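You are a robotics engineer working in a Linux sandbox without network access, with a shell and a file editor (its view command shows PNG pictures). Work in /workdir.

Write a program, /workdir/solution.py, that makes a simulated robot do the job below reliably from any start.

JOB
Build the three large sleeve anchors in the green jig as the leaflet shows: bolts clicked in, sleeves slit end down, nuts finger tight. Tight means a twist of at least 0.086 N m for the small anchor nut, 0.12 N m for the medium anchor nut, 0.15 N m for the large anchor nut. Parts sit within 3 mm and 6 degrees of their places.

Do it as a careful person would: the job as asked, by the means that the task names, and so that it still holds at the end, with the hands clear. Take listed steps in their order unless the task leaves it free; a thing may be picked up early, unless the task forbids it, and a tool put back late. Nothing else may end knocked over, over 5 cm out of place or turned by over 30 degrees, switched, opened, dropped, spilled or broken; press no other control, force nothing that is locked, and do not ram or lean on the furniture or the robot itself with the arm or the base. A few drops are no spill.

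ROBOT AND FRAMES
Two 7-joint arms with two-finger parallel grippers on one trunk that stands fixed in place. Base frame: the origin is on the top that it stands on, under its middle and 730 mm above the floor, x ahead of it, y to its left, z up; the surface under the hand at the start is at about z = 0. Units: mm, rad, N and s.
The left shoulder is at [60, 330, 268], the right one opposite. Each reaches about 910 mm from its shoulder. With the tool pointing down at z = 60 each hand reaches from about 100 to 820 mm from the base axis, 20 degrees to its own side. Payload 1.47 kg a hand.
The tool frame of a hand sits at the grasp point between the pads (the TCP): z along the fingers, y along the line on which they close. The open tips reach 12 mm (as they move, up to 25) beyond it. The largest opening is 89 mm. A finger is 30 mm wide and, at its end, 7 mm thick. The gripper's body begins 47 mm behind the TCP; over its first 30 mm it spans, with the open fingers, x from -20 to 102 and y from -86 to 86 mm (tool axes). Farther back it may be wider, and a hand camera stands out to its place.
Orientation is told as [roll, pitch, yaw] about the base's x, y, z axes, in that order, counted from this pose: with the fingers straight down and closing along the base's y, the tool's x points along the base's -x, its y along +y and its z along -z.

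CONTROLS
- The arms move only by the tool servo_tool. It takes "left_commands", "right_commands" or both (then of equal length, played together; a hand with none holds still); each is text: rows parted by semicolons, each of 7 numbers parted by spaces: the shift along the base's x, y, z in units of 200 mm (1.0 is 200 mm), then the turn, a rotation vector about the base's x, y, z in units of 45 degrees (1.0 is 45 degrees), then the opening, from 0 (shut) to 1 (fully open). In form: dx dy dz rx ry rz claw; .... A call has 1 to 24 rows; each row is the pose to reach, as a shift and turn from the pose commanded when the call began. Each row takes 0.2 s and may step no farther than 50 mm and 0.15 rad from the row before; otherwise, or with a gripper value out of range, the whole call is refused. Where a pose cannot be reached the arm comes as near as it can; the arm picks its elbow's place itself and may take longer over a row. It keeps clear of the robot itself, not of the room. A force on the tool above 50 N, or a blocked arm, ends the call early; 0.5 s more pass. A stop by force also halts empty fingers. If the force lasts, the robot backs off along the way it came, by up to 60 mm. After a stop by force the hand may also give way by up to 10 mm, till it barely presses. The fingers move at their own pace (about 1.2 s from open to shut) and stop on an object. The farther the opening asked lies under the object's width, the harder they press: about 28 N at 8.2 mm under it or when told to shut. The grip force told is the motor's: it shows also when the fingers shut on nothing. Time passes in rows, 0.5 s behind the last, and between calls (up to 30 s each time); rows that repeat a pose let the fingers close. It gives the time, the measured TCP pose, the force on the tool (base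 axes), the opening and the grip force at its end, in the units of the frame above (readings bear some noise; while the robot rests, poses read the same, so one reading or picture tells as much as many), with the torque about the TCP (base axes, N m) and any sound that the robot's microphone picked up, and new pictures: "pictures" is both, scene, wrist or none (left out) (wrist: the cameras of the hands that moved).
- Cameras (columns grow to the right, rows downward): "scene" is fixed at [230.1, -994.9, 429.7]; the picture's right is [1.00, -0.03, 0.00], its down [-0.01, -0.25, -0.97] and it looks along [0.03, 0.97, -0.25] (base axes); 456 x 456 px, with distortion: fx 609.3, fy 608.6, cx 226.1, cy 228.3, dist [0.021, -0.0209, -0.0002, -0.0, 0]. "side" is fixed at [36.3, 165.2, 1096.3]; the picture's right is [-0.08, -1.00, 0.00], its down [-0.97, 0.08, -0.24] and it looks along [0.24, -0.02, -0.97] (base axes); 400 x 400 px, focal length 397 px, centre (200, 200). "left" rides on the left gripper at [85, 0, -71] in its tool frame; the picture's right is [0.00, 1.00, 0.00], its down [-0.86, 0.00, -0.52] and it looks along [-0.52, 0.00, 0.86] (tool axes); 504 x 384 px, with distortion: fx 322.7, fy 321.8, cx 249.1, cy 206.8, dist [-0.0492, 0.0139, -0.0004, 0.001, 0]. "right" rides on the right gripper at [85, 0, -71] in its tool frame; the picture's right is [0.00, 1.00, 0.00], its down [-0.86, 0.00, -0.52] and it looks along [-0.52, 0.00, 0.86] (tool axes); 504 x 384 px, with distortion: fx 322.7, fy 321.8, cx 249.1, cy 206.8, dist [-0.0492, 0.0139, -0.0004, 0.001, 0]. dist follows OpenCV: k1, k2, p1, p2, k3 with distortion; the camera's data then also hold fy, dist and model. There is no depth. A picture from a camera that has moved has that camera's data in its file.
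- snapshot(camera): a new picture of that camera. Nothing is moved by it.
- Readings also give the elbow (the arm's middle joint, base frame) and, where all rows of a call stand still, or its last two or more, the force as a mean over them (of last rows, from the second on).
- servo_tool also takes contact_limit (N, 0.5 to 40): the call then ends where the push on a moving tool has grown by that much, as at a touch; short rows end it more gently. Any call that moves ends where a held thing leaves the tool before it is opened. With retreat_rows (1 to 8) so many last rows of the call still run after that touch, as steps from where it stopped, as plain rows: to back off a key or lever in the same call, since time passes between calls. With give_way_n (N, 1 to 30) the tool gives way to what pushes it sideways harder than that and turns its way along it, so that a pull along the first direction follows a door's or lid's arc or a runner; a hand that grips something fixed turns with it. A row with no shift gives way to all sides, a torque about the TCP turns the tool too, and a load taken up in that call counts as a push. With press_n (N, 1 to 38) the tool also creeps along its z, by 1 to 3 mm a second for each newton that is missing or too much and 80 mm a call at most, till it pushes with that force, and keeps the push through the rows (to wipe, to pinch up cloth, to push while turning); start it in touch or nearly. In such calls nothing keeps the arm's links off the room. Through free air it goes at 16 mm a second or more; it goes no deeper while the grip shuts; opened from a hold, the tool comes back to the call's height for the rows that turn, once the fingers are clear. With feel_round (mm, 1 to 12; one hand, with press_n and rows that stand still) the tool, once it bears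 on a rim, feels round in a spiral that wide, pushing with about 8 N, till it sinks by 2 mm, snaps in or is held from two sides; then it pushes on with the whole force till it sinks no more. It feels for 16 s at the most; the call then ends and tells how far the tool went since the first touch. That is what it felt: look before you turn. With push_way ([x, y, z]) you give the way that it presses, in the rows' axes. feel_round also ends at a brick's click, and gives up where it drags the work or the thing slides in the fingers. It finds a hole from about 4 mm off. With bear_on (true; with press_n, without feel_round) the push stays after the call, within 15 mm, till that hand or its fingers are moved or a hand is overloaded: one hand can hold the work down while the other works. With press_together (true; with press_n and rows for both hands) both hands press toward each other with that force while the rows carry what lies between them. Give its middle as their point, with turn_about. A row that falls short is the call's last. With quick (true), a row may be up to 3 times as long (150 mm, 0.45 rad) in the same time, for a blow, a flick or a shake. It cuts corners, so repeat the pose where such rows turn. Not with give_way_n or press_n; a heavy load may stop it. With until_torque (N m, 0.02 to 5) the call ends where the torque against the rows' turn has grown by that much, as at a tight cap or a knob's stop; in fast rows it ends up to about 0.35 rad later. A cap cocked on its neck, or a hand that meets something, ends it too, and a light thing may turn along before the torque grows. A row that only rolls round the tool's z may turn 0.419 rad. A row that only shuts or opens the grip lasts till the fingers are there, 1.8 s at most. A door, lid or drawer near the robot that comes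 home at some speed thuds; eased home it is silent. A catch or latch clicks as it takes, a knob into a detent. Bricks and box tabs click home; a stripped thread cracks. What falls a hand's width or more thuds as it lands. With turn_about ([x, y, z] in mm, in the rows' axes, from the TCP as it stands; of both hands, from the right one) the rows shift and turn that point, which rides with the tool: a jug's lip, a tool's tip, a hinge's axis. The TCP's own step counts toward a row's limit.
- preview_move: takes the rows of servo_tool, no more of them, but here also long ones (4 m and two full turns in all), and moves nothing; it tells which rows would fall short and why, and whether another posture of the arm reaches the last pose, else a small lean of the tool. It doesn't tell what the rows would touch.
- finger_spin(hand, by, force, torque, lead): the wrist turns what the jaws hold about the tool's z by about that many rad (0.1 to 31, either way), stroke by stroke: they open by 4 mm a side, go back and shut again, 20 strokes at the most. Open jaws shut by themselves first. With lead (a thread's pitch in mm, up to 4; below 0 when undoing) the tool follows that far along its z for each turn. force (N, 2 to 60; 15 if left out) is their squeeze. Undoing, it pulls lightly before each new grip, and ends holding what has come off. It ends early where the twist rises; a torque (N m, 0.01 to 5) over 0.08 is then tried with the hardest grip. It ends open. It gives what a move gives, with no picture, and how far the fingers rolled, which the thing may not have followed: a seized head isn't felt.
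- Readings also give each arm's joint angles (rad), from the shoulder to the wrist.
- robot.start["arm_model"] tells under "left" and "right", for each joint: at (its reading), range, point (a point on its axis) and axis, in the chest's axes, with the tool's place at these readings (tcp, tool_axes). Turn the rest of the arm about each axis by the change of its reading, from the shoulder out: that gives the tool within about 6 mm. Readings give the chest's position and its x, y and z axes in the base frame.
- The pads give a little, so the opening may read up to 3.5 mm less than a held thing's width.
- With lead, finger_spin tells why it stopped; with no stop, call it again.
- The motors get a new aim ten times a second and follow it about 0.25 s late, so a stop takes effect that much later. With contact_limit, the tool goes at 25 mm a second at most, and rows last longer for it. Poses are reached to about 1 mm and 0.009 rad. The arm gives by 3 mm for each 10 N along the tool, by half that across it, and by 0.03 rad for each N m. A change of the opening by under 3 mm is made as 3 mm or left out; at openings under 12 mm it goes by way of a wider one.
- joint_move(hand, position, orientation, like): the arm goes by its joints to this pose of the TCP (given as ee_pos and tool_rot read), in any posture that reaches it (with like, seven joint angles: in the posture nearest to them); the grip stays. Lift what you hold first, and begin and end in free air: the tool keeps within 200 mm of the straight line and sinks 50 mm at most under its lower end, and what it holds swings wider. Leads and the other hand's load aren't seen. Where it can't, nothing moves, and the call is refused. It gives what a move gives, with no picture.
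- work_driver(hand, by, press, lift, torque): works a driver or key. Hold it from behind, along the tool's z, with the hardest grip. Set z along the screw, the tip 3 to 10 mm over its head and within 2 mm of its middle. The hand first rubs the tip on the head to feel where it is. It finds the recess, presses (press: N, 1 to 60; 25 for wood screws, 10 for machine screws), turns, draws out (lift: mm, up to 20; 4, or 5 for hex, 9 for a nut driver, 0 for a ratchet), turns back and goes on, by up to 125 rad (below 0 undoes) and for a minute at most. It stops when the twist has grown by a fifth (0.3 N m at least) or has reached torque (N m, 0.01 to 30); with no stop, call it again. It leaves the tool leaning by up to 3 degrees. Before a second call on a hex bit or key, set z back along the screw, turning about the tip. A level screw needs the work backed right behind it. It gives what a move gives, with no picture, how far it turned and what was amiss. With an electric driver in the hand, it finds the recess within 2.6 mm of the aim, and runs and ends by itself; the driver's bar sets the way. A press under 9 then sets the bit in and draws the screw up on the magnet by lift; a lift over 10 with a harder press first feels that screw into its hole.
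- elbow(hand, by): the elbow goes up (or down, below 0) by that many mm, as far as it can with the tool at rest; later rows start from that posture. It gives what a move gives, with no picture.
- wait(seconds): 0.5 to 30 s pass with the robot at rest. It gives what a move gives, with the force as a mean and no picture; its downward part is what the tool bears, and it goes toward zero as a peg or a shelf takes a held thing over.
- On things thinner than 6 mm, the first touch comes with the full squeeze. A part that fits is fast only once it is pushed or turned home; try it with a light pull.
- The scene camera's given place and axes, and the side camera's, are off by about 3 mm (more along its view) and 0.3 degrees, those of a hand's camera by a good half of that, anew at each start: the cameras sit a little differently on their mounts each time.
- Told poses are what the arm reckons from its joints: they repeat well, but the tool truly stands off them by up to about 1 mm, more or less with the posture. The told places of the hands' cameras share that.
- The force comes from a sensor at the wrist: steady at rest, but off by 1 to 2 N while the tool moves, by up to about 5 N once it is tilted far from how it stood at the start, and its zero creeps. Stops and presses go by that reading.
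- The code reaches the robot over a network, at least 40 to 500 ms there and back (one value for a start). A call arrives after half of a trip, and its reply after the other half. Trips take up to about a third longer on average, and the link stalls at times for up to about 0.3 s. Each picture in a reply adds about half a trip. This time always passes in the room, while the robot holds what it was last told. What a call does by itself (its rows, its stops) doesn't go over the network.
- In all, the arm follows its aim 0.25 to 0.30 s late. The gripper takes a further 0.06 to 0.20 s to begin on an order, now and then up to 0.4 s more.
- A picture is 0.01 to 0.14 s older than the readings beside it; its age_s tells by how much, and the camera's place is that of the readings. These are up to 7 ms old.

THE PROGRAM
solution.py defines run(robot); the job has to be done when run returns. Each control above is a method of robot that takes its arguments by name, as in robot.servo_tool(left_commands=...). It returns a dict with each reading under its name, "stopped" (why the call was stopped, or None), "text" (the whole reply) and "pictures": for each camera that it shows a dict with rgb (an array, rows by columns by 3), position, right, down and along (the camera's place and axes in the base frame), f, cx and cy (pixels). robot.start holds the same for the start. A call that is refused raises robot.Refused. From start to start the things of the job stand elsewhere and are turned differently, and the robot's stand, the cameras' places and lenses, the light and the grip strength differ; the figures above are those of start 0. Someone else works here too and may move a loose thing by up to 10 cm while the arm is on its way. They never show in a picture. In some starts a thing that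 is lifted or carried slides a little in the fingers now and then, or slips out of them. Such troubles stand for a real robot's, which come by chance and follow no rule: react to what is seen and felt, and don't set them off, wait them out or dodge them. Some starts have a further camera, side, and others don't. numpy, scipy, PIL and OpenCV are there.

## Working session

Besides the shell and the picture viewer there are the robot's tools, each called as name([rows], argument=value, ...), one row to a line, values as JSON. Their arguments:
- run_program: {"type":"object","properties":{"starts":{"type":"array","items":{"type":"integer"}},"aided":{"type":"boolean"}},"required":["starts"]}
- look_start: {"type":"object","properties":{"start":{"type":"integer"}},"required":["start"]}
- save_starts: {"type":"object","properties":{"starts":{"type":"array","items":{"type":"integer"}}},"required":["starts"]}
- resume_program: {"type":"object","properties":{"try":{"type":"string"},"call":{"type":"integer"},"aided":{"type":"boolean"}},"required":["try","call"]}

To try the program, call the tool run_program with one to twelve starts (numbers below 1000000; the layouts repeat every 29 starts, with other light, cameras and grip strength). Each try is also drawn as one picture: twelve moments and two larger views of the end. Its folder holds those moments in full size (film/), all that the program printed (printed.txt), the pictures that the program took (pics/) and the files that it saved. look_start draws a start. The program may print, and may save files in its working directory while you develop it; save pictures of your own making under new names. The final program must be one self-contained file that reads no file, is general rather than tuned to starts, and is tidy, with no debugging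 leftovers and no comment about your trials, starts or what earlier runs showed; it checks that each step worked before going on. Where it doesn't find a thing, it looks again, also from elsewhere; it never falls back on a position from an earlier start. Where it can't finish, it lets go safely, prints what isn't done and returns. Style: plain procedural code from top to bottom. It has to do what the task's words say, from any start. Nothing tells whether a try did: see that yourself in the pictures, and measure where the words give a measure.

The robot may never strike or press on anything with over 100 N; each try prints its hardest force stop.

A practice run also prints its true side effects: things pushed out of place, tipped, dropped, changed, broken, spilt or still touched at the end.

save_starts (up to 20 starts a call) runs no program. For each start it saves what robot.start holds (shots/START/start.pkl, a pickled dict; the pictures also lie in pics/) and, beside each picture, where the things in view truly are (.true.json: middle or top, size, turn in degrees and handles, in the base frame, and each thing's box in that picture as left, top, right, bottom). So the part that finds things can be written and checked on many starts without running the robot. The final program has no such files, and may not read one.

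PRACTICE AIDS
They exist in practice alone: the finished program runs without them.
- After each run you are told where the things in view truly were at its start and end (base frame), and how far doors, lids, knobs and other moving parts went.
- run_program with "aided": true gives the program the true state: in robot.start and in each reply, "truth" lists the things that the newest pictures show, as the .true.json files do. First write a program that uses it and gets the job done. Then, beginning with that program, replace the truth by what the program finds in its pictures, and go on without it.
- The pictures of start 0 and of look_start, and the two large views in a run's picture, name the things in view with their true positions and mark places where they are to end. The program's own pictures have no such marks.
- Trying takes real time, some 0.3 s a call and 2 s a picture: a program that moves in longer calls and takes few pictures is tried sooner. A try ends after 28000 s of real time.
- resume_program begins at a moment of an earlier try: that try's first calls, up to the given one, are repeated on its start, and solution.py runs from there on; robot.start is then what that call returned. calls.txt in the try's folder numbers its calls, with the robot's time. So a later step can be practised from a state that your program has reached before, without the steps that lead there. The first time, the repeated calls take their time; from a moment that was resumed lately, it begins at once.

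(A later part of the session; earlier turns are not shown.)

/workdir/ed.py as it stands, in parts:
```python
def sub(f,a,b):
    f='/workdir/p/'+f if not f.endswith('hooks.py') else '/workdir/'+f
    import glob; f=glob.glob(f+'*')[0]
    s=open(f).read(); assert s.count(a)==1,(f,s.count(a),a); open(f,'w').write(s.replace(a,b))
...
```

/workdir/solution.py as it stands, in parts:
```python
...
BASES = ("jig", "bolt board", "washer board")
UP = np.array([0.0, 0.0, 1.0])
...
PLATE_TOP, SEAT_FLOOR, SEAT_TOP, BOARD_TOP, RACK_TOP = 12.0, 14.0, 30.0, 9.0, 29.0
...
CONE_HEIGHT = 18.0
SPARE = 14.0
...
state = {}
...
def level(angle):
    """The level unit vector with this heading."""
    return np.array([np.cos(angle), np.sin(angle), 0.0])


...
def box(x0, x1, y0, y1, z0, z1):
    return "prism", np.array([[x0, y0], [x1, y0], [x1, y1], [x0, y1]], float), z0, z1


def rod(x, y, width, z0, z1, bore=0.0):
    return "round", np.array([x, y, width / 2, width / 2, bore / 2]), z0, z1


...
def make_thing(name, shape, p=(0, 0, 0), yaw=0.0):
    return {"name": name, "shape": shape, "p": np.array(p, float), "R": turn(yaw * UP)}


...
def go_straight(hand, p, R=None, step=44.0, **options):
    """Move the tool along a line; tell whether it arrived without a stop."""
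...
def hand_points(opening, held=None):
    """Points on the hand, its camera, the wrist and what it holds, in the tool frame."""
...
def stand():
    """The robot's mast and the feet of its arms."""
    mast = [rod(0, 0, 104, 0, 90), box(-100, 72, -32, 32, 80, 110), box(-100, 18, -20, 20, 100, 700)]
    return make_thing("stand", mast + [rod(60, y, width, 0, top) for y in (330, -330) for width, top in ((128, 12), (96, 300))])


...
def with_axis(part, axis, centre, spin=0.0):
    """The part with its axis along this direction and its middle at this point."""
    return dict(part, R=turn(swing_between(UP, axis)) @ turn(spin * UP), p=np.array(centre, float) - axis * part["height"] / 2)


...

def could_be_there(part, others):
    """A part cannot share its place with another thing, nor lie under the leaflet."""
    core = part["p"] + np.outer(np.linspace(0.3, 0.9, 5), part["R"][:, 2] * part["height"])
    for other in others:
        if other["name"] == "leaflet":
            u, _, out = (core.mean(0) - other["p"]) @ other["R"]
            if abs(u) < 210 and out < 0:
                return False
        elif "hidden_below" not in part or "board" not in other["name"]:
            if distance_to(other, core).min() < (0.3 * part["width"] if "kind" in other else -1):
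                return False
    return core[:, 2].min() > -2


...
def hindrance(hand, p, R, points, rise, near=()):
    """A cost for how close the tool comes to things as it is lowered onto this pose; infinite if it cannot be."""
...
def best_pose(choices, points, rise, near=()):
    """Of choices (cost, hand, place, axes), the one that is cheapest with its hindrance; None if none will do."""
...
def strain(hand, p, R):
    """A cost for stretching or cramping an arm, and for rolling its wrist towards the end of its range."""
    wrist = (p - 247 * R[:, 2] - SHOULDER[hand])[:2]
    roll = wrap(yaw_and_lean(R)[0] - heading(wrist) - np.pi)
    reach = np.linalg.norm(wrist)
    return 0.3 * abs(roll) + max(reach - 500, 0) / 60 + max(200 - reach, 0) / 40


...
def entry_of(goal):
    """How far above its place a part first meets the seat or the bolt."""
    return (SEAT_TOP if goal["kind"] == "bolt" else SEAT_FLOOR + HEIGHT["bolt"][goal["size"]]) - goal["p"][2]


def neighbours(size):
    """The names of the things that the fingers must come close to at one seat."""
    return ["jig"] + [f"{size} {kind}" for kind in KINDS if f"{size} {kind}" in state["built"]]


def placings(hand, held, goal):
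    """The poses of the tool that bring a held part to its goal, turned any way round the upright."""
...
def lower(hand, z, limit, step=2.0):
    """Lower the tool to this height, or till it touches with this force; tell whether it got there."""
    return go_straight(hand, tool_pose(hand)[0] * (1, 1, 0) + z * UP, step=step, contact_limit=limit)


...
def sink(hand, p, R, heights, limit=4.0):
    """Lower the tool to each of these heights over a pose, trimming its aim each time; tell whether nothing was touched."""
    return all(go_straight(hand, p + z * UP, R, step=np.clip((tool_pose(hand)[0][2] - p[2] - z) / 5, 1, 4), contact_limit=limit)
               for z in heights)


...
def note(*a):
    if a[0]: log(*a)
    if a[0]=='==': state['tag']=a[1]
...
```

```bash
cd /workdir && cat p/07*.py
```

```text
# ---------------------------------------------------------------- choosing poses

def hindrance(hand, p, R, points, rise, near=()):
    """A cost for how close the tool comes to things as it is lowered onto this pose; infinite if it cannot be."""
    body = p + points @ R.T
    if body[:, 2].min() < 0.7 or any(usable_posture(hand, p + z * UP, R) is None for z in (0, rise)):
        return np.inf
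    sweep = np.vstack([body[body[:, 2] < 160] + z * UP for z in np.linspace(0, rise, 4)] + [body[::3], body[::3] + rise * UP])
    cost = 0.0
    for thing in surroundings(hand):
        least, ample = (0.7, 0) if thing["name"] in near else (8, 35) if thing["name"] in FIXTURES else (3, 14)
        gap = distance_to(thing, sweep).min()
        if gap < least:
            return np.inf
        cost += 0.3 * max(ample - gap, 0)
    return cost


def best_pose(choices, points, rise, near=()):
    """Of choices (cost, hand, place, axes), the one that is cheapest with its hindrance; None if none will do."""
    best, least = None, np.inf
    for cost, hand, p, R in sorted(choices, key=lambda choice: choice[0]):
        if cost >= least:
            break
        cost += hindrance(hand, p, R, points, rise, near)
        if cost < least:
            best, least = (hand, p, R), cost
    return best


def strain(hand, p, R):
    """A cost for stretching or cramping an arm, and for rolling its wrist towards the end of its range."""
    wrist = (p - 247 * R[:, 2] - SHOULDER[hand])[:2]
    roll = wrap(yaw_and_lean(R)[0] - heading(wrist) - np.pi)
    reach = np.linalg.norm(wrist)
    return 0.3 * abs(roll) + max(reach - 500, 0) / 60 + max(200 - reach, 0) / 40


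def pitch_of(held):
    """The angle between the fingers and the axis of a part that they hold."""
    return angle_between(held["R"][:, 2], -UP)


def final_place(kind, size, hand):
    """A part as it is to sit in the jig, as this arm reckons it."""
    foot = SEAT_FLOOR + sum([CONE_HEIGHT, HEIGHT["sleeve"][size], HEIGHT["washer"][size]][:KINDS.index(kind)])
    return make_part(kind, size, seat_place(state["jig"][hand], size) + foot * UP)


def entry_of(goal):
    """How far above its place a part first meets the seat or the bolt."""
    return (SEAT_TOP if goal["kind"] == "bolt" else SEAT_FLOOR + HEIGHT["bolt"][goal["size"]]) - goal["p"][2]


def neighbours(size):
    """The names of the things that the fingers must come close to at one seat."""
    return ["jig"] + [f"{size} {kind}" for kind in KINDS if f"{size} {kind}" in state["built"]]


def placings(hand, held, goal):
    """The poses of the tool that bring a held part to its goal, turned any way round the upright."""
    choices = []
    for yaw in np.radians(range(0, 360, 15)):
        R = turn(yaw * UP) @ goal["R"] @ held["R"].T
        p = middle(goal) - R @ middle(held)
        choices.append((strain(hand, p, R), hand, p, R))
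    return choices


def fitting_pose(hand, held):
    """The pose of the tool that builds in a part held in this way; None if it has to be taken anew first."""
    if pitch_of(held) > 0.55 or held["kind"] == "nut" and (pitch_of(held) > 0.06 or abs(middle(held)[0]) > 1.2):
        return None
    goal = final_place(held["kind"], held["size"], hand)
    return best_pose(placings(hand, held, goal), hand_points(held["width"] + SPARE), entry_of(goal) + 30, neighbours(held["size"]))


def grips(part, hand):
    """The ways in which a hand might take a part, as choices for best_pose."""
    axis, height = part["R"][:, 2], part["height"]
    bites = {"washer": (7, 4, 0.7), "nut": (height / 2 - 2, 0.7, -0.7)}.get(part["kind"], (16, 10, 7, 4, 1.5))
    if is_flat(part):
        places = [0]
    else:
        places = [np.sign(axis[2]) * (height / 2 - 16)] if abs(axis[2]) > 0.7 else [0, -18, 18]
    stretch = np.linalg.norm((seat_place(state["things"]["jig"], part["size"]) - SHOULDER[hand])[:2])
    choices, fits = [], {}
    for spin, pitch in product(range(0, 360, 15), PITCHES):
        closing = part["R"] @ level(np.radians(spin))
        askew = abs((spin + 30) % 60 - 30) if part["kind"] == "nut" else 0
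        along = turn(closing * pitch) @ -axis
        lean = angle_between(along, -UP)
        if lean > 0.9 or askew > 20:
            continue
        R = np.column_stack([np.cross(closing, along), closing, along])
        poses = [(1.5 * rank + abs(offset) / 3 + abs(place - places[0]) / 2,
                  middle(part) + place * axis - R @ (offset, 0, tip_reach(part["width"]) - bite))
                 for (rank, bite), offset, place in product(enumerate(bites), (0, -6, 6, -10, 10), places)]
        if pitch not in fits:
            fits[pitch] = stretch < MOST_STRETCH and fitting_pose(hand, in_frame(part, poses[0][1], R)) is not None
        set_downs = 4 if abs(pitch) > 0.8 else int(not fits[pitch])
        cost = 8 * set_downs + 5 * min(abs(pitch), 1) + 3 * lean + askew / 3 + max(stretch - 450, 0) / 60
        cost += strain(hand, middle(part), R) + 0.7 * (hand != state["active"])
        cost += 6 ** sum(other == hand and np.linalg.norm(turn_vector(R @ axes.T)) < 0.6 for other, axes in state["failed"])
        cost += 2 * sum(other == hand and abs(angle - abs(pitch)) < 0.1 for other, angle in state["tried"][1:])
        choices += [(cost + extra, hand, p, R) for extra, p in poses]
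    return choices


def choose_grip(part, hands):
    points = np.vstack([hand_points(part["width"] + SPARE), hand_points(part["width"] + 4)[:150]])
    choices = [choice for hand in hands for choice in grips(part, hand)]
    return best_pose(choices, points, 70, (part["name"], *BASES, *neighbours(part["size"])))


def is_handy(part):
    """Is there a grip that gets this part on towards its place?"""
    grip = choose_grip(part, HANDS)
    if grip is None:
        return False
    held = in_frame(part, *grip[1:])
    return fitting_pose(grip[0], held) is not None if part["R"][2, 2] > 0.9 else pitch_of(held) < 0.8


def crowding(spots):
    """A cost for how hemmed in these places are by things or by an arm's foot, and the room round each."""
    room = np.min([distance_to(thing, spots) for thing in surroundings("left")], axis=0)
    cramp = np.min([np.linalg.norm((spots - SHOULDER[hand])[:, :2], axis=1) for hand in HANDS], axis=0)
    return 8 * np.maximum(75 - room, 0) + 5 * np.maximum(240 - cramp, 0), room


def free_spots(size):
    """Places on the bare bench that the hands reach well, the nearest to a seat first."""
    seat = seat_place(state["things"]["jig"], size) * (1, 1, 0)
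    spots = np.array([[x, seat[1] + y, 5.0] for x in range(150, 460, 20) for y in range(-400, 401, 20)])
    costs, room = crowding(spots)
    return [spots[i] * (1, 1, 0) for i in np.argsort(costs + np.linalg.norm(spots - seat, axis=1)) if room[i] > 45][:120:3]


# ---------------------------------------------------------------- looking closely

def side_look(hand, centre, top, other_side):
    """A close view of a point from another side than this heading, in a list; none if there is no room."""
    choices = []
    for angle in other_side + np.radians(range(45, 316, 30)):
        for back in (0, 50, 100):
            p = centre * (1, 1, 0) + back * level(angle) + (top + 60 + back / 2) * UP
            choices.append((back / 25 + 2 * np.cos(angle - other_side), hand, p, attitude(angle - np.pi)))
    pose = best_pose(choices, hand_points(opening_of(hand), state["held"]), 0)
    return [look(hand)] if pose and travel(*pose) else []


def slit_lead(sleeve, views):
    """Above 0 if dark lines run along the foot of a sleeve, below 0 if along its top."""
    leads = []
    for view in views:
        facing = heading((view["eye"] - sleeve["p"]) @ sleeve["R"])
        ring = np.array([level(facing + angle) for angle in np.linspace(-1.2, 1.2, 49)]) * sleeve["width"] / 2
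        grey = np.log(view["rgb"].mean(2, dtype=np.float32) + 20)
        ends = []
        for heights in (np.linspace(0.05, 0.35, 15), np.linspace(0.65, 0.95, 15)):
            points = sleeve["p"] + (ring + heights[:, None, None] * sleeve["height"] * UP) @ sleeve["R"].T
            strip = pick(grey, project(view, points))
            ends.append(np.median(np.minimum(strip[:, :-8], strip[:, 8:]) - strip[:, 4:-4], axis=0).max())
        leads.append(ends[0] - ends[1])
    return np.mean(leads)


def turned_over(part):
    return moved_by(part, np.append(np.zeros(3), part["R"][:, 0] * np.pi))


def right_way_up(part, views):
    """A washer or nut has no wrong way up; a sleeve's foot is its slit end."""
    wrong = slit_lead(part, views) < 0 if part["kind"] == "sleeve" else is_flat(part) and part["R"][2, 2] < 0
    note(*(("slit", part["name"], part["R"][2, 2], slit_lead(part, views)) if part["kind"] == "sleeve" else ("",)))
    return turned_over(part) if wrong else part


def refit(part, views):
    """The part as close views show it, or None if it is not there."""
    if abs(part["R"][2, 2]) > 0.998:
        part = dict(part, R=turn(swing_between(part["R"][:, 2], np.sign(part["R"][2, 2]) * UP)) @ part["R"])
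        spins = np.radians([0, 20, 40] if part["kind"] == "nut" else [0])
        guesses = [best_shift(dict(part, R=turn(spin * UP) @ part["R"]), views, 6) for spin in spins]
        part = max((fit_upright(guess, views, 1.0) for guess in guesses), key=lambda guess: guess["score"])
    else:
        part = fit_thoroughly(part, views)
    if min(part["score"], match(part, views[-1:], np.zeros((1, 6)))[0] + 0.1) < CLOSE[part["kind"]]:
        return None
    sunk = max(top_of(part) - 2 * middle(part)[2], 0)
    return right_way_up(dict(part, p=part["p"] + sunk * UP), views)


def holds(hand):
    return opening_of(hand) > 0.6 * state["held"]["width"]


def is_width_of(part, opening):
    corners = 1.155 if part["kind"] == "nut" else 1.0
    return part["width"] - 3 < opening < corners * part["width"] + 1.2


def check_hold(hand):
    """Tell whether the part is still between the fingers, and note how it lies there if it has slid."""
    held, (p, R) = state["held"], tool_pose(hand)
    if not holds(hand):
        return False
    views, part = [look(hand)], out_of_frame(held, p, R)
    span = max(held["width"], held["height"])
    lever = middle(part) - (p + R[:, 2] * min(middle(held)[2], 15))
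    ways = np.array([[0, 0, -1, 0, 0, 0], np.append(np.cross(R[:, 1], lever), R[:, 1]) / span, [*R[:, 1], 0, 0, 0]])
    steps = np.mgrid[-2:20:0.5, -0.4 * span:0.4 * span:0.5, 0:1].reshape(3, -1).T
    scores = match(part, views, steps @ ways, masked=False)
    unmoved = scores[abs(steps).max(1) < 1.1].max()
    note("hold", held["name"], steps[scores.argmax()][:2], unmoved, scores.max())
    if scores.max() > unmoved + 0.12:
        state["held"] = in_frame(moved_by(part, steps[scores.argmax()] @ ways), p, R)
    return True


# ---------------------------------------------------------------- taking and putting down

def lower(hand, z, limit, step=2.0):
    """Lower the tool to this height, or till it touches with this force; tell whether it got there."""
    return go_straight(hand, tool_pose(hand)[0] * (1, 1, 0) + z * UP, step=step, contact_limit=limit)


def lift(hand, by):
    return go_straight(hand, tool_pose(hand)[0] + by * UP, step=12.0)


def sink(hand, p, R, heights, limit=4.0):
    """Lower the tool to each of these heights over a pose, trimming its aim each time; tell whether nothing was touched."""
    return all(go_straight(hand, p + z * UP, R, step=np.clip((tool_pose(hand)[0][2] - p[2] - z) / 5, 1, 4), contact_limit=limit)
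               for z in heights)


def let_go(hand, rise):
    """Open the fingers and take the hand up; tell where the part is left."""
    part = out_of_frame(state["held"], *tool_pose(hand))
    set_opening(hand, part["width"] + SPARE)
    state["held"] = None
    lift(hand, rise)
    return part


def hover_over(part, p, R):
    """Where the tool waits, clear of a part, before it goes down to this pose."""
    lowest = (p + hand_points(part["width"] + SPARE) @ R.T)[:, 2].min()
    return p + (top_of(part) + 25 - lowest) * UP


def look_closely(hand, name, p, R):
    """Look at a part from the side and from above a grip. Tell whether it is there; if not, it counts as lost."""
    part = state["things"][name]
    set_opening(hand, part["width"] + SPARE)
    views = side_look(hand, middle(part), top_of(part), heading(R[:, 0]))
    if not travel(hand, hover_over(part, p, R), R):
        state["failed"].append((hand, R))
        return False
    state["close views"] = views = views + [look(hand)]
    seen = refit(state["things"].pop(name), views)
    note("refit", name, part["p"], *((seen["p"], seen["R"][2, 2], seen["score"]) if seen else ["LOST"]))
    if seen:
        state["things"][name] = seen
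    return seen is not None


def draw_off(hand):
    """Lift the held part; one that is on its bolt is undone and drawn over the end. Tell whether it came free."""
    held = out_of_frame(state["held"], *tool_pose(hand))
    rise = SEAT_FLOOR + HEIGHT["bolt"][held["size"]] + 25 - held["p"][2]
    if np.linalg.norm((held["p"] - seat_place(state["jig"][hand], held["size"]))[:2]) > 4 or held["R"][2, 2] < 0.98:
        lift(hand, 60)
        return True
    goal = tool_pose(hand)[0] + rise * UP
    for _ in range(6 * (held["kind"] == "nut")):
        reply = act("finger_spin", hand=hand, by=-12.0, lead=-PITCH[held["size"]], force=40.0)
        note("undone", reply["stopped"])
        if "come off" in (reply["stopped"] or ""):
            break
    return go_straight(hand, goal, step=4.0, contact_limit=15.0) or not holds(hand)


def drag_strokes(part):
    """Strokes (hand, start, axes, shift) of the shut fingertips on a part that would draw it into the open."""
    fingers, things = hand_points(0), surroundings("left")
    choices, rise = [], min(half_extent(part, UP), part["width"] / 2)
    for yaw, side, lean in product(np.arange(12) * np.pi / 6, np.arange(4) * np.pi / 2, (0.05, 0.3, 0.55, 0.7, 0.85)):
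        R = attitude(yaw, lean * level(yaw + side))
        heights = fingers @ R[2]
        lowest = fingers[heights < heights.min() + 0.1].mean(0)
        for hand, place in product(HANDS, (0,) if is_flat(part) else (0, -0.4, 0.4)) if lowest[2] > 0 else ():
            p = middle(part) + place * part["height"] * part["R"][:, 2] + rise * UP - R @ lowest
            choices.append((strain(hand, p, R) + 3 * lean + 5 * abs(place) + hindrance(hand, p, R, fingers, 50, BASES), hand, p, R))
    choices = sorted((choice for choice in choices if choice[0] < np.inf), key=lambda choice: choice[0])
    edges = outline(part, middle(part) + 1e4 * UP)[0]
    least = np.minimum(gaps(edges, things), 0) - 1.5
    shifts = np.array([length * level(angle) for length in (45, 90) for angle in np.arange(24) * np.pi / 12])
    for shift in shifts[np.argsort(crowding(middle(part) + shifts)[0], kind="stable")]:
        if (gaps(np.vstack([edges + k * shift for k in np.linspace(0, 1, 10)]), things) > least).all():
            for back, (_, hand, p, R) in product((0.2, 0), choices[:15]):
                p = p - back * part["width"] * level(heading(shift))
                if all(hindrance(hand, p + k * shift, R, fingers, 50, BASES) < np.inf for k in (0, 1, 0.5)):
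                    yield hand, p, R, shift
                    break


def give_up_grip(name):
    """Count a part as lost, so that it is looked for anew. One that lies loose is first drawn to a better place."""
    part = state["things"].pop(name)
    lies = (is_flat(part) or abs(part["R"][2, 2]) < 0.7) and middle(part)[2] - half_extent(part, UP) < PLATE_TOP + 3
    if not lies or part["score"] < SURE[part["kind"]]:
        return
    for hand, p, R, shift in islice(drag_strokes(part), 4):
        note("drag", hand, p, shift, *yaw_and_lean(R))
        take_turn(hand)
        set_opening(hand, 0)
        if travel(hand, p + 40 * UP, R):
            sink(hand, p, R, (8, -8), 2.0)
            go_straight(hand, tool_pose(hand)[0] + shift, R, step=4.0, press_n=4.0, push_way=[0, 0, -1])
            lift(hand, 50)
            return


def pick_up(name):
    """Take a loose part and lift it. Tell the hand that took it, or None."""
    things = state["things"]
    grip = choose_grip(things[name], HANDS)
    if grip is None:
        note("NO GRIP", things[name]["p"], things[name]["R"][:, 2])
        state["failed"] = []
        give_up_grip(name)
        return None
    hand = grip[0]
    take_turn(hand)
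    grip = look_closely(hand, name, *grip[1:]) and choose_grip(things[name], [hand])
    if not grip:
        return None
    (_, p, R), part = grip, things[name]
    note("grip", hand, p, *yaw_and_lean(R))
    above = hover_over(part, p, R)
    if np.linalg.norm(turn_vector(R @ tool_pose(hand)[1].T)) < 0.3 or travel(hand, above, R):
        go_straight(hand, above - 10 * UP, R, step=10.0)
        sink(hand, p, R, (15, 7, 0))
        if p[2] - tip_reach(part["width"]) > top_of(part) - 3:  # a flat washer: the tips have to touch what it lies on
            lower(hand, p[2] - 5, 2.0, 0.7)
        if tool_pose(hand)[0][2] < p[2] + 2.5 and is_width_of(part, set_opening(hand, 0)):
            state["held"] = squared_up(in_frame(things.pop(name), *tool_pose(hand)), opening_of(hand))
            if draw_off(hand):
                return hand
            things[name], state["held"] = part, None
        note("MISSED", tool_pose(hand)[0] - p, opening_of(hand))
        set_opening(hand, part["width"] + SPARE)
        go_straight(hand, above, R)
    state["failed"].append((hand, R))
    if len(state["failed"]) % 3 == 0:
        give_up_grip(name)
    return None


def squared_up(held, opening):
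    """How a part lies in the tool's frame once the fingers have centred it; a nut may stay caught by two corners."""
    axis = held["R"][:, 2] * (1, 0, 1)
    axis /= np.linalg.norm(axis)
    R = np.column_stack([(0, 1, 0), np.cross(axis, (0, 1, 0)), axis])
    if opening > held["width"] + 1:
        R = turn(swing_between(held["R"][:, 2], axis)) @ held["R"]
    return dict(held, R=R, p=middle(held) * (1, 0, 1) - axis * held["height"] / 2, hidden_below=-1.0)


def at_rest(part, standing, most=np.pi):
    """The part as it stands or lies on the bare bench, turned towards that by no more than this angle."""
    axis = part["R"][:, 2]
    swing = swing_between(axis, np.copysign(1, axis[2]) * UP if standing else level(heading(axis)))
    part = moved_by(part, np.append(np.zeros(3), swing * min(1, most / max(np.linalg.norm(swing), 1e-9))))
    return dict(part, p=part["p"] + (half_extent(part, UP) - middle(part)[2]) * UP)


def parking_poses(hand):
    """Poses of the tool that put the held part on the bare bench: upright if the grip allows it, else lying."""
    held = state["held"]
    points = hand_points(held["width"] + SPARE)
    hanging = out_of_frame(held, -FINGERS_DOWN @ middle(held), FINGERS_DOWN)
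    standing = is_flat(held) or angle_between(hanging["R"][:, 2], UP) < 0.95
    resting = at_rest(hanging, standing, 0.8 if is_flat(held) else np.pi)
    second_best = []
    for spot in free_spots(held["size"]):
        for _, _, p, R in sorted(placings(hand, held, dict(resting, p=resting["p"] + spot))[::2], key=lambda choice: choice[0]):
            raised = p + max(1 - (p + points @ R.T)[:, 2].min(), 0) * UP
            if hindrance(hand, raised, R, points, 60) < 1:
                if is_handy(at_rest(out_of_frame(held, p, R), standing)):
                    yield raised, R
                second_best.append((raised, R))
    yield from second_best


def set_down(hand):
    """Put the held part down where it can be taken again with a better grip."""
    name = state["held"]["name"]
    state["failed"] = []
    for p, R in parking_poses(hand):
        if travel(hand, p + 30 * UP, R) or not holds(hand):
            note("set down", p, *yaw_and_lean(R))
            if check_hold(hand):
                lower(hand, p[2] + 6, 3.0, 4.0) and lower(hand, p[2] - 8, 2.5, 0.7)
                part = let_go(hand, 70)
                state["things"][name] = at_rest(part, is_flat(part) or abs(part["R"][2, 2]) > 0.7)
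            return
    raise RuntimeError(f"there is no place to put the {name} down")
```

```bash
cd /workdir && cat p/08*.py hooks.py
```

```text
# ---------------------------------------------------------------- building

def push_to_click(hand, p, R, most):
    """Push down over this pose in small steps till something clicks, gives way, or the push has grown to this force."""
    rest, start = reading(hand, "contact_force")[2], tool_pose(hand)[0][2]
    for _ in range(14):
        missing, z = most - (reading(hand, "contact_force")[2] - rest), tool_pose(hand)[0][2]
        if state["clicked"] or missing < 2 or z < start - 5:
            break
        go_straight(hand, p * (1, 1, 0) + (z - min(0.25 * missing, 2.0)) * UP, R, step=0.7, contact_limit=30.0)
    note("push", state["clicked"], most - missing, z - start)


def press_bolt(hand, size):
    """Press on a bolt that stands in its seat with the shut fingertips. Tell whether it clicked in."""
    bolt = final_place("bolt", size, hand)
    p = bolt["p"] + (bolt["height"] + tip_reach(0)) * UP
    set_opening(hand, 0)
    choices = [(strain(hand, p, attitude(yaw)), hand, p + 15 * UP, attitude(yaw)) for yaw in np.arange(12) * np.pi / 6]
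    pose = best_pose(choices, hand_points(0), 20)
    if not (pose and travel(*pose)):
        return False
    sink(hand, p, pose[2], (8, -3), 3.0)
    note("top", tool_pose(hand)[0] - p)
    push_to_click(hand, p, pose[2], 42.0)
    lift(hand, 30)
    return state["clicked"]


def ease(hand):
    """Yield to what pushes the tool sideways, and take some of the weight off."""
    go_straight(hand, tool_pose(hand)[0] + 0.15 * reading(hand, "contact_force") * (1, 1, 2))


def feel_in(hand):
    """Feel round on a rim or on the bolt's end till the held part finds its way."""
    act("servo_tool", **rows_for(hand, [tool_pose(hand)] * 2), press_n=7.0, feel_round=4.0, push_way=[0, 0, -1])
    ease(hand)


def enter(hand, p, R, entry):
    """Bring the held part past the rim or end that lies this high above its place, feeling for the way if it catches."""
    for _ in range(2):
        if lower(hand, p[2] + entry - 8, 3.0, 1.0) or not holds(hand):
            return True
        note("caught", tool_pose(hand)[0] - p - entry * UP)
        feel_in(hand)
        note("felt", tool_pose(hand)[0] - p - entry * UP)
        if tool_pose(hand)[0][2] < p[2] + entry - 7 or not holds(hand):
            return True
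        go_straight(hand, p + (entry + 6) * UP, R, step=5.0)
    return False


def slide_home(hand, z):
    """Lower the held part till it rests at about this height of the tool, yielding sideways where it binds."""
    for _ in range(4):
        if not holds(hand) or tool_pose(hand)[0][2] < z + 5 or lower(hand, z + 4, 6.0, 3.0):
            break
        note("binds", tool_pose(hand)[0][2] - z, reading(hand, "contact_force"))
        ease(hand)
    if holds(hand):
        lower(hand, z - 3, 3.0, 1.0)
    note("home", tool_pose(hand)[0][2] - z)


def screw_on(hand, p, entry):
    """Centre the held nut on its bolt and spin it down. Tell whether it came tight."""
    size = state["held"]["size"]
    lower(hand, p[2] + entry - 9, 3.0, 0.7)
    note("nut on", tool_pose(hand)[0] - p - entry * UP)
    if not holds(hand):
        return False
    feel_in(hand)
    note("felt", tool_pose(hand)[0] - p - entry * UP, reading(hand, "contact_force"))
    centre = tool_pose(hand)[0] * (1, 1, 0)
    for _ in range(7):
        before = tool_pose(hand)[0][2]
        reply = act("finger_spin", hand=hand, by=12.0, lead=PITCH[size], torque=TWIST[size])
        at, axes = tool_pose(hand)
        note("spun", at - p, reply["stopped"])
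        if "twist" in (reply["stopped"] or ""):
            return True
        if at[2] > max(before - 1, p[2] + entry - 2):
            break
        go_straight(hand, centre + max(at[2], p[2] + 1) * UP, attitude(yaw_and_lean(axes)[0]), step=3.0)
    return False


def hanging_on(goal, entry, views):
    """A washer or nut as the views show it, if it hangs aslant on the bolt's end; else None."""
    fits = []
    for angle, spin in product(np.arange(8) * np.pi / 4, (0, 0.5)):
        axis = turn(0.6 * np.cross(UP, level(angle))) @ UP
        centre = goal["p"] + entry * UP + 0.15 * goal["width"] * level(angle) + 0.2 * goal["height"] * axis
        fits.append(fit_freely(with_axis(goal, axis, centre, spin), views, 3.0))
    return max((part for part in fits if part["score"] > 0.72 and part["R"][2, 2] < 0.98), key=lambda part: part["score"], default=None)


def sits(hand, goal, entry):
    """Look from two sides whether a part is in its place. One that is stuck higher up is noted, to be taken off again."""
    things, name, is_nut = state["things"], goal["name"], goal["kind"] == "nut"
    things[name] = goal
    top = SEAT_FLOOR + HEIGHT["bolt"][goal["size"]]
    views = [look(hand)] + side_look(hand, goal["p"], top, heading(tool_pose(hand)[1][:, 0]))
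    rises = np.outer(np.arange(0, entry + 2, 0.5), (0, 0, 1, 0, 0, 0))
    guesses = [dict(goal, R=turn(spin * UP)) for spin in np.radians([0, 20, 40] if is_nut else [0])]
    guesses += [moved_by(guess, rises[match(guess, views, rises).argmax()]) for guess in guesses]
    seen = max((fit(guess, views, np.diag([1, 1, 1, 0, 0, 0.2 * is_nut])) for guess in guesses), key=lambda part: part["score"])
    note("sits", name, seen["p"] - goal["p"], seen["score"])
    if seen["score"] > SEATED:
        things[name] = right_way_up(seen, views)
        return np.linalg.norm(things[name]["p"] - goal["p"]) < 3
    things[name] = is_flat(goal) and hanging_on(goal, entry, views)
    if not things[name]:
        del things[name]
    return False


def carry_to_seat(hand, entry):
    """Bring the held part beside its place and check the hold. Tell the tool's final pose, or None if the hold won't do."""
    for _ in range(3):
        held = state["held"]
        pose = holds(hand) and fitting_pose(hand, held)
        if not pose:
            return None
        _, p, R = pose
        above = p + (entry + 30) * UP
        if not ((travel(hand, above - 35 * level(heading(R[:, 0])), R) or travel(hand, above, R)) and check_hold(hand)):
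            return None
        if state["held"] is held:
            return p, R
    return None


def build_in(hand):
    """Carry the held part to its place and fit it. Tell whether it sits there."""
    kind, size = state["held"]["kind"], state["held"]["size"]
    goal = final_place(kind, size, hand)
    entry = entry_of(goal)
    pose = carry_to_seat(hand, entry)
    if pose is None:
        return False
    p, R = pose
    note("aim", p, *yaw_and_lean(R))
    state["clicked"], tight = False, True
    go_straight(hand, p + (entry + 18) * UP, R, step=12.0) and sink(hand, p, R, entry + np.array([12, 7, 3]))
    if kind == "nut":
        tight = screw_on(hand, p, entry)
    elif holds(hand):
        if not enter(hand, p, R, entry):
            lift(hand, 25)
            return False
        slide_home(hand, p[2])
        if kind == "bolt" and holds(hand):
            push_to_click(hand, p, R, 30.0)
    let_go(hand, max(p[2] + 60 - tool_pose(hand)[0][2], 30))
    if not (sits(hand, goal, entry) and tight):
        return False
    if kind == "bolt" and not state["clicked"]:
        if not (press_bolt(hand, size) or press_bolt(hand, size)):
            raise RuntimeError(f"the {size} bolt does not click in")
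        return sits(hand, goal, entry)
    return True


def survey(round_number):
    """Look over the whole bench, each time from somewhat other places, and find what lies there."""
    jig, views = state["things"]["jig"], []
    x, z, shift, slant = SWEEPS[round_number % len(SWEEPS)]
    for hand in sorted(HANDS, key=lambda hand: hand != state["active"]):
        own = [] if hand in state["jig"] else learn_camera(hand, jig)
        own += sweep_bench(hand, jig, x, z, shift, slant)
        if hand not in state["jig"] and not calibrate(hand, own, jig):
            raise RuntimeError(f"the {hand} camera does not show the jig's seats")
        views += own
    state["things"]["jig"] = state["jig"]["left"]
    leaflet = find_leaflet(views, jig)
    if leaflet and leaflet["score"] > 0.6:
        state["things"]["leaflet"] = leaflet
    take_stock(views + state.pop("close views", []))
    note("stock", *[f"{name}:{thing.get('score', 0):.2f}" for name, thing in state["things"].items()])
    state["surveys"] = round_number + 1


def build(name):
    """Get one part into its place, trying again after a miss, a slip or a drop."""
    state["failed"], state["tried"] = [], []
    for _ in range(ATTEMPTS):
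        note("==", name)
        if name not in state["things"]:
            survey(state["surveys"])
            continue
        hand = pick_up(name)
        if hand and build_in(hand):
            state["built"].add(name)
            return
        if state["held"] and holds(hand):
            state["tried"].append((hand, pitch_of(state["held"])))
            set_down(hand)
        if state["held"]:
            note("SLIPPED")
            let_go(hand, 0)
    raise RuntimeError(f"the {name} could not be put in its place")


def awkwardness(name):
    """Parts that stand upright go first; that makes room round the others."""
    return round(1 - abs(state["things"][name]["R"][2, 2]), 1) if name in state["things"] else 2


def withdraw():
    """Put down whatever is still held, and take the working hand away."""
    hand = state["active"]
    if state["held"]:
        lower(hand, 20.0, 3.0, 4.0)
        let_go(hand, 70)
    if hand:
        park(hand)


def run(robot):
    begin(robot)
    try:
        jig = locate_jig()
        state["things"]["jig"], state["room"] = jig, room_round(jig["p"][1])
        survey(0)
        for kind in KINDS:
            for name in sorted((f"{size} {kind}" for size in SIZES), key=awkwardness):
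                build(name)
    except (RuntimeError, robot.Refused) as trouble:
        names = [f"{size} {kind}" for kind in KINDS for size in SIZES]
        print(f"Stopped: {trouble}. Not done:", ", ".join(name for name in names if name not in state["built"]))
    withdraw()


import pickle, time
_log=open('log.txt','w')
def log(*a):
    _log.write(' '.join(str(np.round(x,2).tolist() if isinstance(x,(np.ndarray,np.floating,float)) else x) for x in a)+'\n'); _log.flush()
_act=act
def act(control,**kw):
    try: r=_act(control,**kw)
    except state['robot'].Refused as e:
        state['calls']=state.get('calls',0)+1; log('  REFUSED',control,kw.get('position'),str(e)[:300]); raise
    h=kw.get('hand') or ('left' if 'left_commands' in kw else 'right' if 'right_commands' in kw else state.get('active') or 'left')
    state['calls']=state.get('calls',0)+1
    ex=[l[:260].split('; the commanded')[0].replace('the force on the tool changed by as much as was asked','touch') for l in r['text'].split('\n') if not l.startswith(("head pan",'left_','right_','chest','t:','left joints','right joints','stops so far','left joint','right joint'))]
    log('  #%d'%state['calls'],control[:6],h[0],{k:(round(v,2) if isinstance(v,float) else v) for k,v in kw.items() if 'commands' not in k and k not in('hand','position','orientation','like')} or '','t',r['t'],r[h+'_ee_pos'],r[h+'_tool_rot'],'F',r[h+'_contact_force'],'T',r[h+'_wrist_torque'],'w',r[h+'_grip_width'],r[h+'_gripper_force'],*ex)
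    return r
def look(hand):
    state['calls']=state.get('calls',0)+1
    r=state['robot'].snapshot(camera=hand); p=r['pictures'][hand]; q=dict(p); q['rgb']=cv2.imencode('.png',p['rgb'])[1]
    state['npic']=state.get('npic',-1)+1
    q.update(tag=state.get('tag'),hand=hand,truth=r.get('truth'),pose=tool_pose(hand),width=float(reading(hand,'grip_width')),joints=state['reply'][hand+'_joint angles'],elbow=state['reply'][hand+'_elbow'],mount=state['mount'][hand])
    with open('pics.pkl','ab') as f: pickle.dump(q,f)
    log('  pic',state['npic'],state.get('tag'))
    v=make_view(p,hand,tool_pose(hand),float(reading(hand,'grip_width'))); v['truth']=r.get('truth'); return v
_travel=travel
def travel(hand,p,R):
    t=time.process_time(); ok=_travel(hand,p,R)
    if not ok: log('  TRAVEL FAILED',hand,p,*yaw_and_lean(R))
    return ok
def note(*a):
    if a[0]: log(*a)
    if a[0]=='==': state['tag']=a[1]
_survey=survey
def survey(n):
    t=state.get('tag'); state['tag']='survey' if n==0 else 'survey%d'%n; _survey(n); state['tag']=t
_locate_jig=locate_jig
def locate_jig():
    state['tag']='high'; return _locate_jig()
_run=run
def run(robot):
    try: _run(robot)
    except Exception:
        import traceback; log(traceback.format_exc()); raise
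    import resource; log('END',sorted(state['built']),resource.getrusage(0).ru_maxrss//1024,'MB')
```

```bash
cd /workdir && cp -r p p_030 && cat > mkfinal.sh <<'E'
cd /workdir; cat p/0*.py | grep -v '^\s*note(' | python3 -c "import sys;print(sys.stdin.read().rstrip())" > solution.py; python3 -m pyflakes solution.py; python3 -m py_compile solution.py
E
sh mkfinal.sh; wc solution.py; python3 - <<'E'
import ast,re
src=open('/workdir/solution.py').read()
t=ast.parse(src)
names=[n.name for n in t.body if isinstance(n,ast.FunctionDef)]
for n in t.body:
    if isinstance(n,ast.Assign):
        for x in ast.walk(n.targets[0]):
            if isinstance(x,ast.Name): names.append(x.id)
for n in names:
    c=len(re.findall(r'\b'+n+r'\b',src))
    if c<2: print('unused',n)
# unused locals / args
for f in ast.walk(t):
    if isinstance(f,ast.FunctionDef):
        st={x.id for x in ast.walk(f) if isinstance(x,ast.Name) and isinstance(x.ctx,ast.Store)}|{a.arg for a in f.args.args}
        ld={x.id for x in ast.walk(f) if isinstance(x,ast.Name) and isinstance(x.ctx,ast.Load)}
        if st-ld-{'_'}: print(f.name,st-ld-{'_'})
print(max(len(l) for l in src.splitlines()), sum(len(l)>130 for l in src.splitlines()))
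E
grep -n "#" solution.py; ls runs | tail -12; ls runs/030_start89
```

```text
 1513  9293 70622 solution.py
147 10
57:# ---------------------------------------------------------------- geometry
255:# ---------------------------------------------------------------- the arms
337:            fold = 0.02 + 0.22 * np.sin(joints[4]) ** 2  # a rolled forearm meets the upper arm sooner
358:# ---------------------------------------------------------------- keeping clear
480:# ---------------------------------------------------------------- pictures
618:# ---------------------------------------------------------------- finding things
834:# ---------------------------------------------------------------- looking round
890:# ---------------------------------------------------------------- choosing poses
1029:# ---------------------------------------------------------------- looking closely
1109:# ---------------------------------------------------------------- taking and putting down
1229:        if p[2] - tip_reach(part["width"]) > top_of(part) - 3:  # a flat washer: the tips have to touch what it lies on
1294:# ---------------------------------------------------------------- building
028_start59
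029_start68
030_start101
030_start102
030_start105
030_start106
030_start112
030_start89
030_start94
030_start96
030_start98
030_start99
calls.txt
film
film.png
log.txt
pics
pics.pkl
printed.txt
solution.py
python3.13: No module named pyflakes
```

View /workdir/start0/pics/000_scene.png

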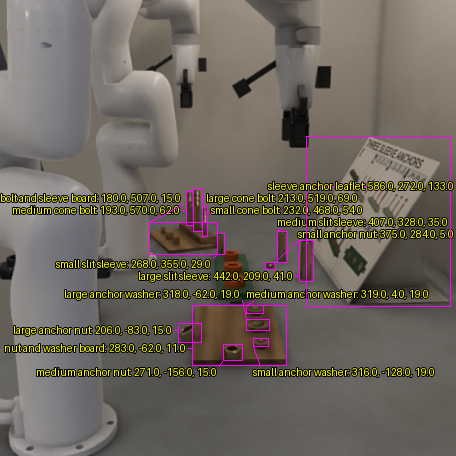

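```bash
cd /workdir && ls *.png | head -50; ls runs/030_start89/pics | head -5; cat runs/030_start89/printed.txt | head
```

```text
000_left.json
000_left.png
000_right.json
000_right.png
000_scene.jsonls: cannot access '*.png': No such file or directory
```

```bash
cd /workdir && ls; find . -iname "*leaf*" | head; cat ed.py | head -30
```

```text
__pycache__
a.txt
b.txt
cl.sh
dev.py
drop.py
e1.py
ed.py
ev.py
ev.sh
ex.py
hooks.py
kin.py
lg.sh
lib0.py
lib1.py
mk.sh
mkfinal.sh
mont.py
p
p_017
p_023
p_030
pics
reach.py
runs
shots
solution.py
src
start0
t1.py
t10.py
t10b.py
t11.py
t12.py
t13.py
t14.py
t15.py
t16.py
t17.py
t18.py
t19.py
t2.py
t20.py
t21.py
t22.py
t23.py
t3.py
t4.py
t5.py
t6.py
t7.py
t8.py
t9.py
tools.py
truth_all.txt
v
./runs/004_start7/leaf2.png
./runs/004_start7/leaf1.png
./runs/004_start7/leaf2.pkl
./runs/004_start7/leaf1.pkl
./runs/004_start7/leaf4.pkl
./runs/004_start7/leaf5.pkl
./runs/004_start7/leaf0.png
./runs/004_start7/leaf4.png
./runs/004_start7/leaf3.png
./runs/004_start7/leaf0.pkl
def sub(f,a,b):
    f='/workdir/p/'+f if not f.endswith('hooks.py') else '/workdir/'+f
    import glob; f=glob.glob(f+'*')[0]
    s=open(f).read(); assert s.count(a)==1,(f,s.count(a),a); open(f,'w').write(s.replace(a,b))
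def func(f,name,new):
    import glob,re; f=glob.glob('/workdir/p/'+f+'*')[0]; s=open(f).read()
    m=re.search(r'^def '+name+r'\(.*?\n\n\n',s,re.S|re.M); assert m,name
    open(f,'w').write(s[:m.start()]+(new.strip('\n')+'\n\n\n' if new.strip() else '')+s[m.end():])
```

```bash
cd /workdir && python3 -c "
import cv2,numpy as np
im=[cv2.imread(f'runs/004_start7/leaf{i}.png') for i in range(4)]
print([i.shape for i in im])
cv2.imwrite('v/leafs.png',np.vstack([np.hstack(im[:2]),np.hstack(im[2:])]))"
```

```text
[(384, 504, 3), (384, 504, 3), (384, 504, 3), (384, 504, 3)]
```

View /workdir/v/leafs.png

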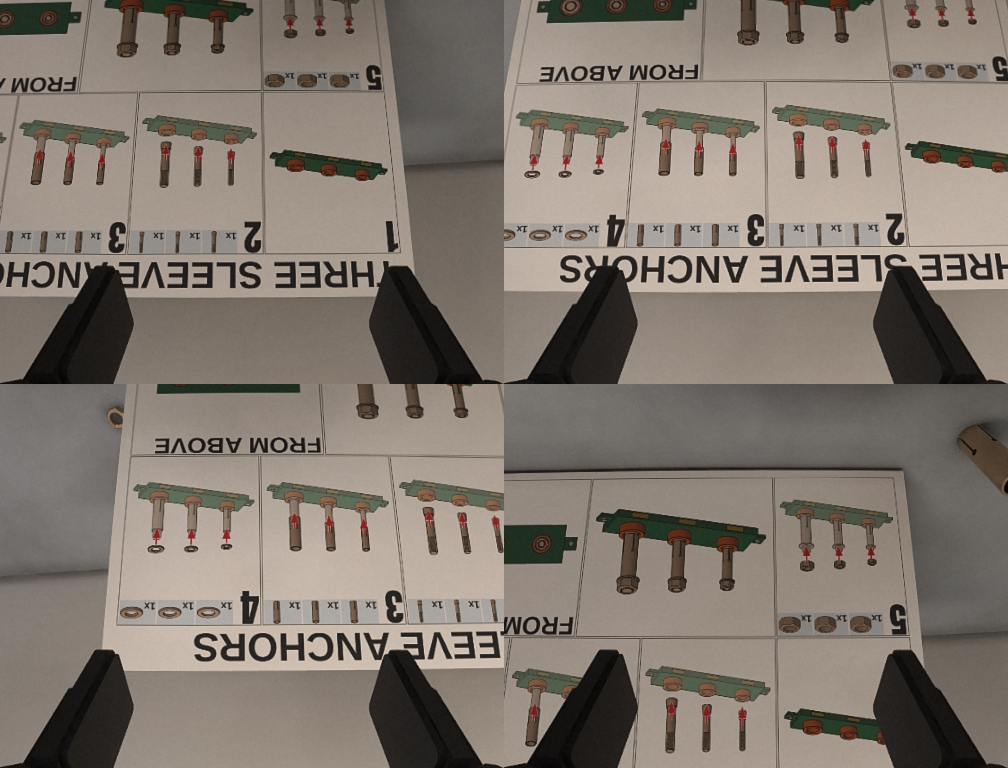

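```bash
cd /workdir && awk 'length>128{print FILENAME": "FNR": "$0}' p/0*.py | grep -v "note("; grep -n "^ *[a-z_]*(.*) and [a-z_]*(" p/0*.py
```

```text
p/02_geom.py: 166:         edges = edges[(abs(edges[:, 2] - CONE_HEIGHT) > 0.1) | (edges[:, :2] @ eye[:2] > 0) & (np.hypot(*edges[:, :2].T) > thing["width"] / 2)]
p/03_motion.py: 145:     other_shoulder = make_thing("shoulder", [box(-30, 125, *sorted((side * 205, side * 385)), 200, 560), rod(60, side * 330, 135, 0, 200)])
p/03_motion.py: 194:             steps += [(rise * UP + 90 * level(angle), roll) for rise in (100, 200) for angle in range(6) for roll in (0, -1.5, 1.5)]
p/04_vision.py: 6:     image = cv2.GaussianBlur(cv2.merge([(red + green + blue) / 3, 2.5 * (red - blue), 2.5 * (green - (red + blue) / 2)]), (0, 0), blur)
p/05_search.py: 128:     lying = [[(with_axis(part, level(angle), (0, 0, z + width / 2), angle), z + width / 2) for angle in np.radians(range(0, 180, 8))]
p/05_search.py: 188:         if part["name"] not in things and part["score"] > least[part["kind"]] and could_be_there(part, [stand(), *things.values()]):
p/05_search.py: 212:                 tried = sorted((guess for guess in tried if could_be_there(guess, [stand(), *things.values()])), key=lambda guess: -guess["score"])
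p/07_grip.py: 75:     return best_pose(placings(hand, held, goal), hand_points(held["width"] + SPARE), entry_of(goal) + 30, neighbours(held["size"]))
p/07_grip.py: 296:             choices.append((strain(hand, p, R) + 3 * lean + 5 * abs(place) + hindrance(hand, p, R, fingers, 50, BASES), hand, p, R))
p/08_build.py: 97:     return max((part for part in fits if part["score"] > 0.72 and part["R"][2, 2] < 0.98), key=lambda part: part["score"], default=None)
p/07_grip.py:407:                lower(hand, p[2] + 6, 3.0, 4.0) and lower(hand, p[2] - 8, 2.5, 0.7)
p/08_build.py:147:    go_straight(hand, p + (entry + 18) * UP, R, step=12.0) and sink(hand, p, R, entry + np.array([12, 7, 3]))
```

```bash
cd /workdir && python3 - <<'E'
from ed import *
sub('02','''        edges = edges[(abs(edges[:, 2] - CONE_HEIGHT) > 0.1) | (edges[:, :2] @ eye[:2] > 0) & (np.hypot(*edges[:, :2].T) > thing["width"] / 2)]
''','''        near_rim = (edges[:, :2] @ eye[:2] > 0) & (np.hypot(*edges[:, :2].T) > thing["width"] / 2)
        edges = edges[near_rim | (abs(edges[:, 2] - CONE_HEIGHT) > 0.1)]
''')
sub('03','''    other_shoulder = make_thing("shoulder", [box(-30, 125, *sorted((side * 205, side * 385)), 200, 560), rod(60, side * 330, 135, 0, 200)])
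    return [stand(), other_shoulder, state["room"], *state["things"].values()]
''','''    other_shoulder = [box(-30, 125, *sorted((side * 205, side * 385)), 200, 560), rod(60, side * 330, 135, 0, 200)]
    return [stand(), make_thing("shoulder", other_shoulder), state["room"], *state["things"].values()]
''')
sub('03','''            steps += [(rise * UP + 90 * level(angle), roll) for rise in (100, 200) for angle in range(6) for roll in (0, -1.5, 1.5)]
''','''            steps += [(rise * UP + 90 * level(angle), roll)
                      for rise, angle, roll in product((100, 200), range(6), (0, -1.5, 1.5))]
''')
sub('04','''    image = cv2.GaussianBlur(cv2.merge([(red + green + blue) / 3, 2.5 * (red - blue), 2.5 * (green - (red + blue) / 2)]), (0, 0), blur)
''','''    channels = [(red + green + blue) / 3, 2.5 * (red - blue), 2.5 * (green - (red + blue) / 2)]
    image = cv2.GaussianBlur(cv2.merge(channels), (0, 0), blur)
''')
sub('05','''    lying = [[(with_axis(part, level(angle), (0, 0, z + width / 2), angle), z + width / 2) for angle in np.radians(range(0, 180, 8))]
             for z in (0, 12)]
''','''    lying = [[(with_axis(part, level(angle), (0, 0, z + width / 2), angle), z + width / 2)
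              for angle in np.radians(range(0, 180, 8))] for z in (0, PLATE_TOP)]
''')
sub('05','''def could_be_there(part, others):''','''def could_be_there(part):''')
sub('05','''    for other in others:
        if other["name"] == "leaflet":''','''    for other in [stand(), *state["things"].values()]:
        if other["name"] == "leaflet":''')
sub('05','''could_be_there(part, [stand(), *things.values()]):''','''could_be_there(part):''')
sub('05','''tried = sorted((guess for guess in tried if could_be_there(guess, [stand(), *things.values()])), key=lambda guess: -guess["score"])''','''tried = sorted(filter(could_be_there, tried), key=lambda guess: -guess["score"])''')
sub('07','''    return best_pose(placings(hand, held, goal), hand_points(held["width"] + SPARE), entry_of(goal) + 30, neighbours(held["size"]))
''','''    points = hand_points(held["width"] + SPARE)
    return best_pose(placings(hand, held, goal), points, entry_of(goal) + 30, neighbours(held["size"]))
''')
sub('07','''            choices.append((strain(hand, p, R) + 3 * lean + 5 * abs(place) + hindrance(hand, p, R, fingers, 50, BASES), hand, p, R))
''','''            cost = strain(hand, p, R) + 3 * lean + 5 * abs(place) + hindrance(hand, p, R, fingers, 50, BASES)
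            choices.append((cost, hand, p, R))
''')
sub('08','''    return max((part for part in fits if part["score"] > 0.72 and part["R"][2, 2] < 0.98), key=lambda part: part["score"], default=None)
''','''    aslant = [part for part in fits if part["score"] > 0.72 and part["R"][2, 2] < 0.98]
    return max(aslant, key=lambda part: part["score"], default=None)
''')
sub('07','''                lower(hand, p[2] + 6, 3.0, 4.0) and lower(hand, p[2] - 8, 2.5, 0.7)
''','''                if lower(hand, p[2] + 6, 3.0, 4.0):
                    lower(hand, p[2] - 8, 2.5, 0.7)
''')
sub('08','''    go_straight(hand, p + (entry + 18) * UP, R, step=12.0) and sink(hand, p, R, entry + np.array([12, 7, 3]))
''','''    if go_straight(hand, p + (entry + 18) * UP, R, step=12.0):
        sink(hand, p, R, entry + np.array([12, 7, 3]))
''')
E
grep -n "could_be_there" p/*.py; sed -i 's/ python3 -m pyflakes solution.py;//' mkfinal.sh; sh mkfinal.sh; grep -c "note" solution.py; grep -n "note\|open(\|pickle\|truth" solution.py; md5sum solution.py; cp solution.py final_a.py
```

```text
p/05_search.py:170:def could_be_there(part):
p/05_search.py:188:        if part["name"] not in things and part["score"] > least[part["kind"]] and could_be_there(part):
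p/05_search.py:212:                tried = sorted(filter(could_be_there, tried), key=lambda guess: -guess["score"])
2
1097:    """Tell whether the part is still between the fingers, and note how it lies there if it has slid."""
1392:    """Look from two sides whether a part is in its place. One that is stuck higher up is noted, to be taken off again."""
690c644d7bb2691c62882d5f1b3a7074  solution.py
```

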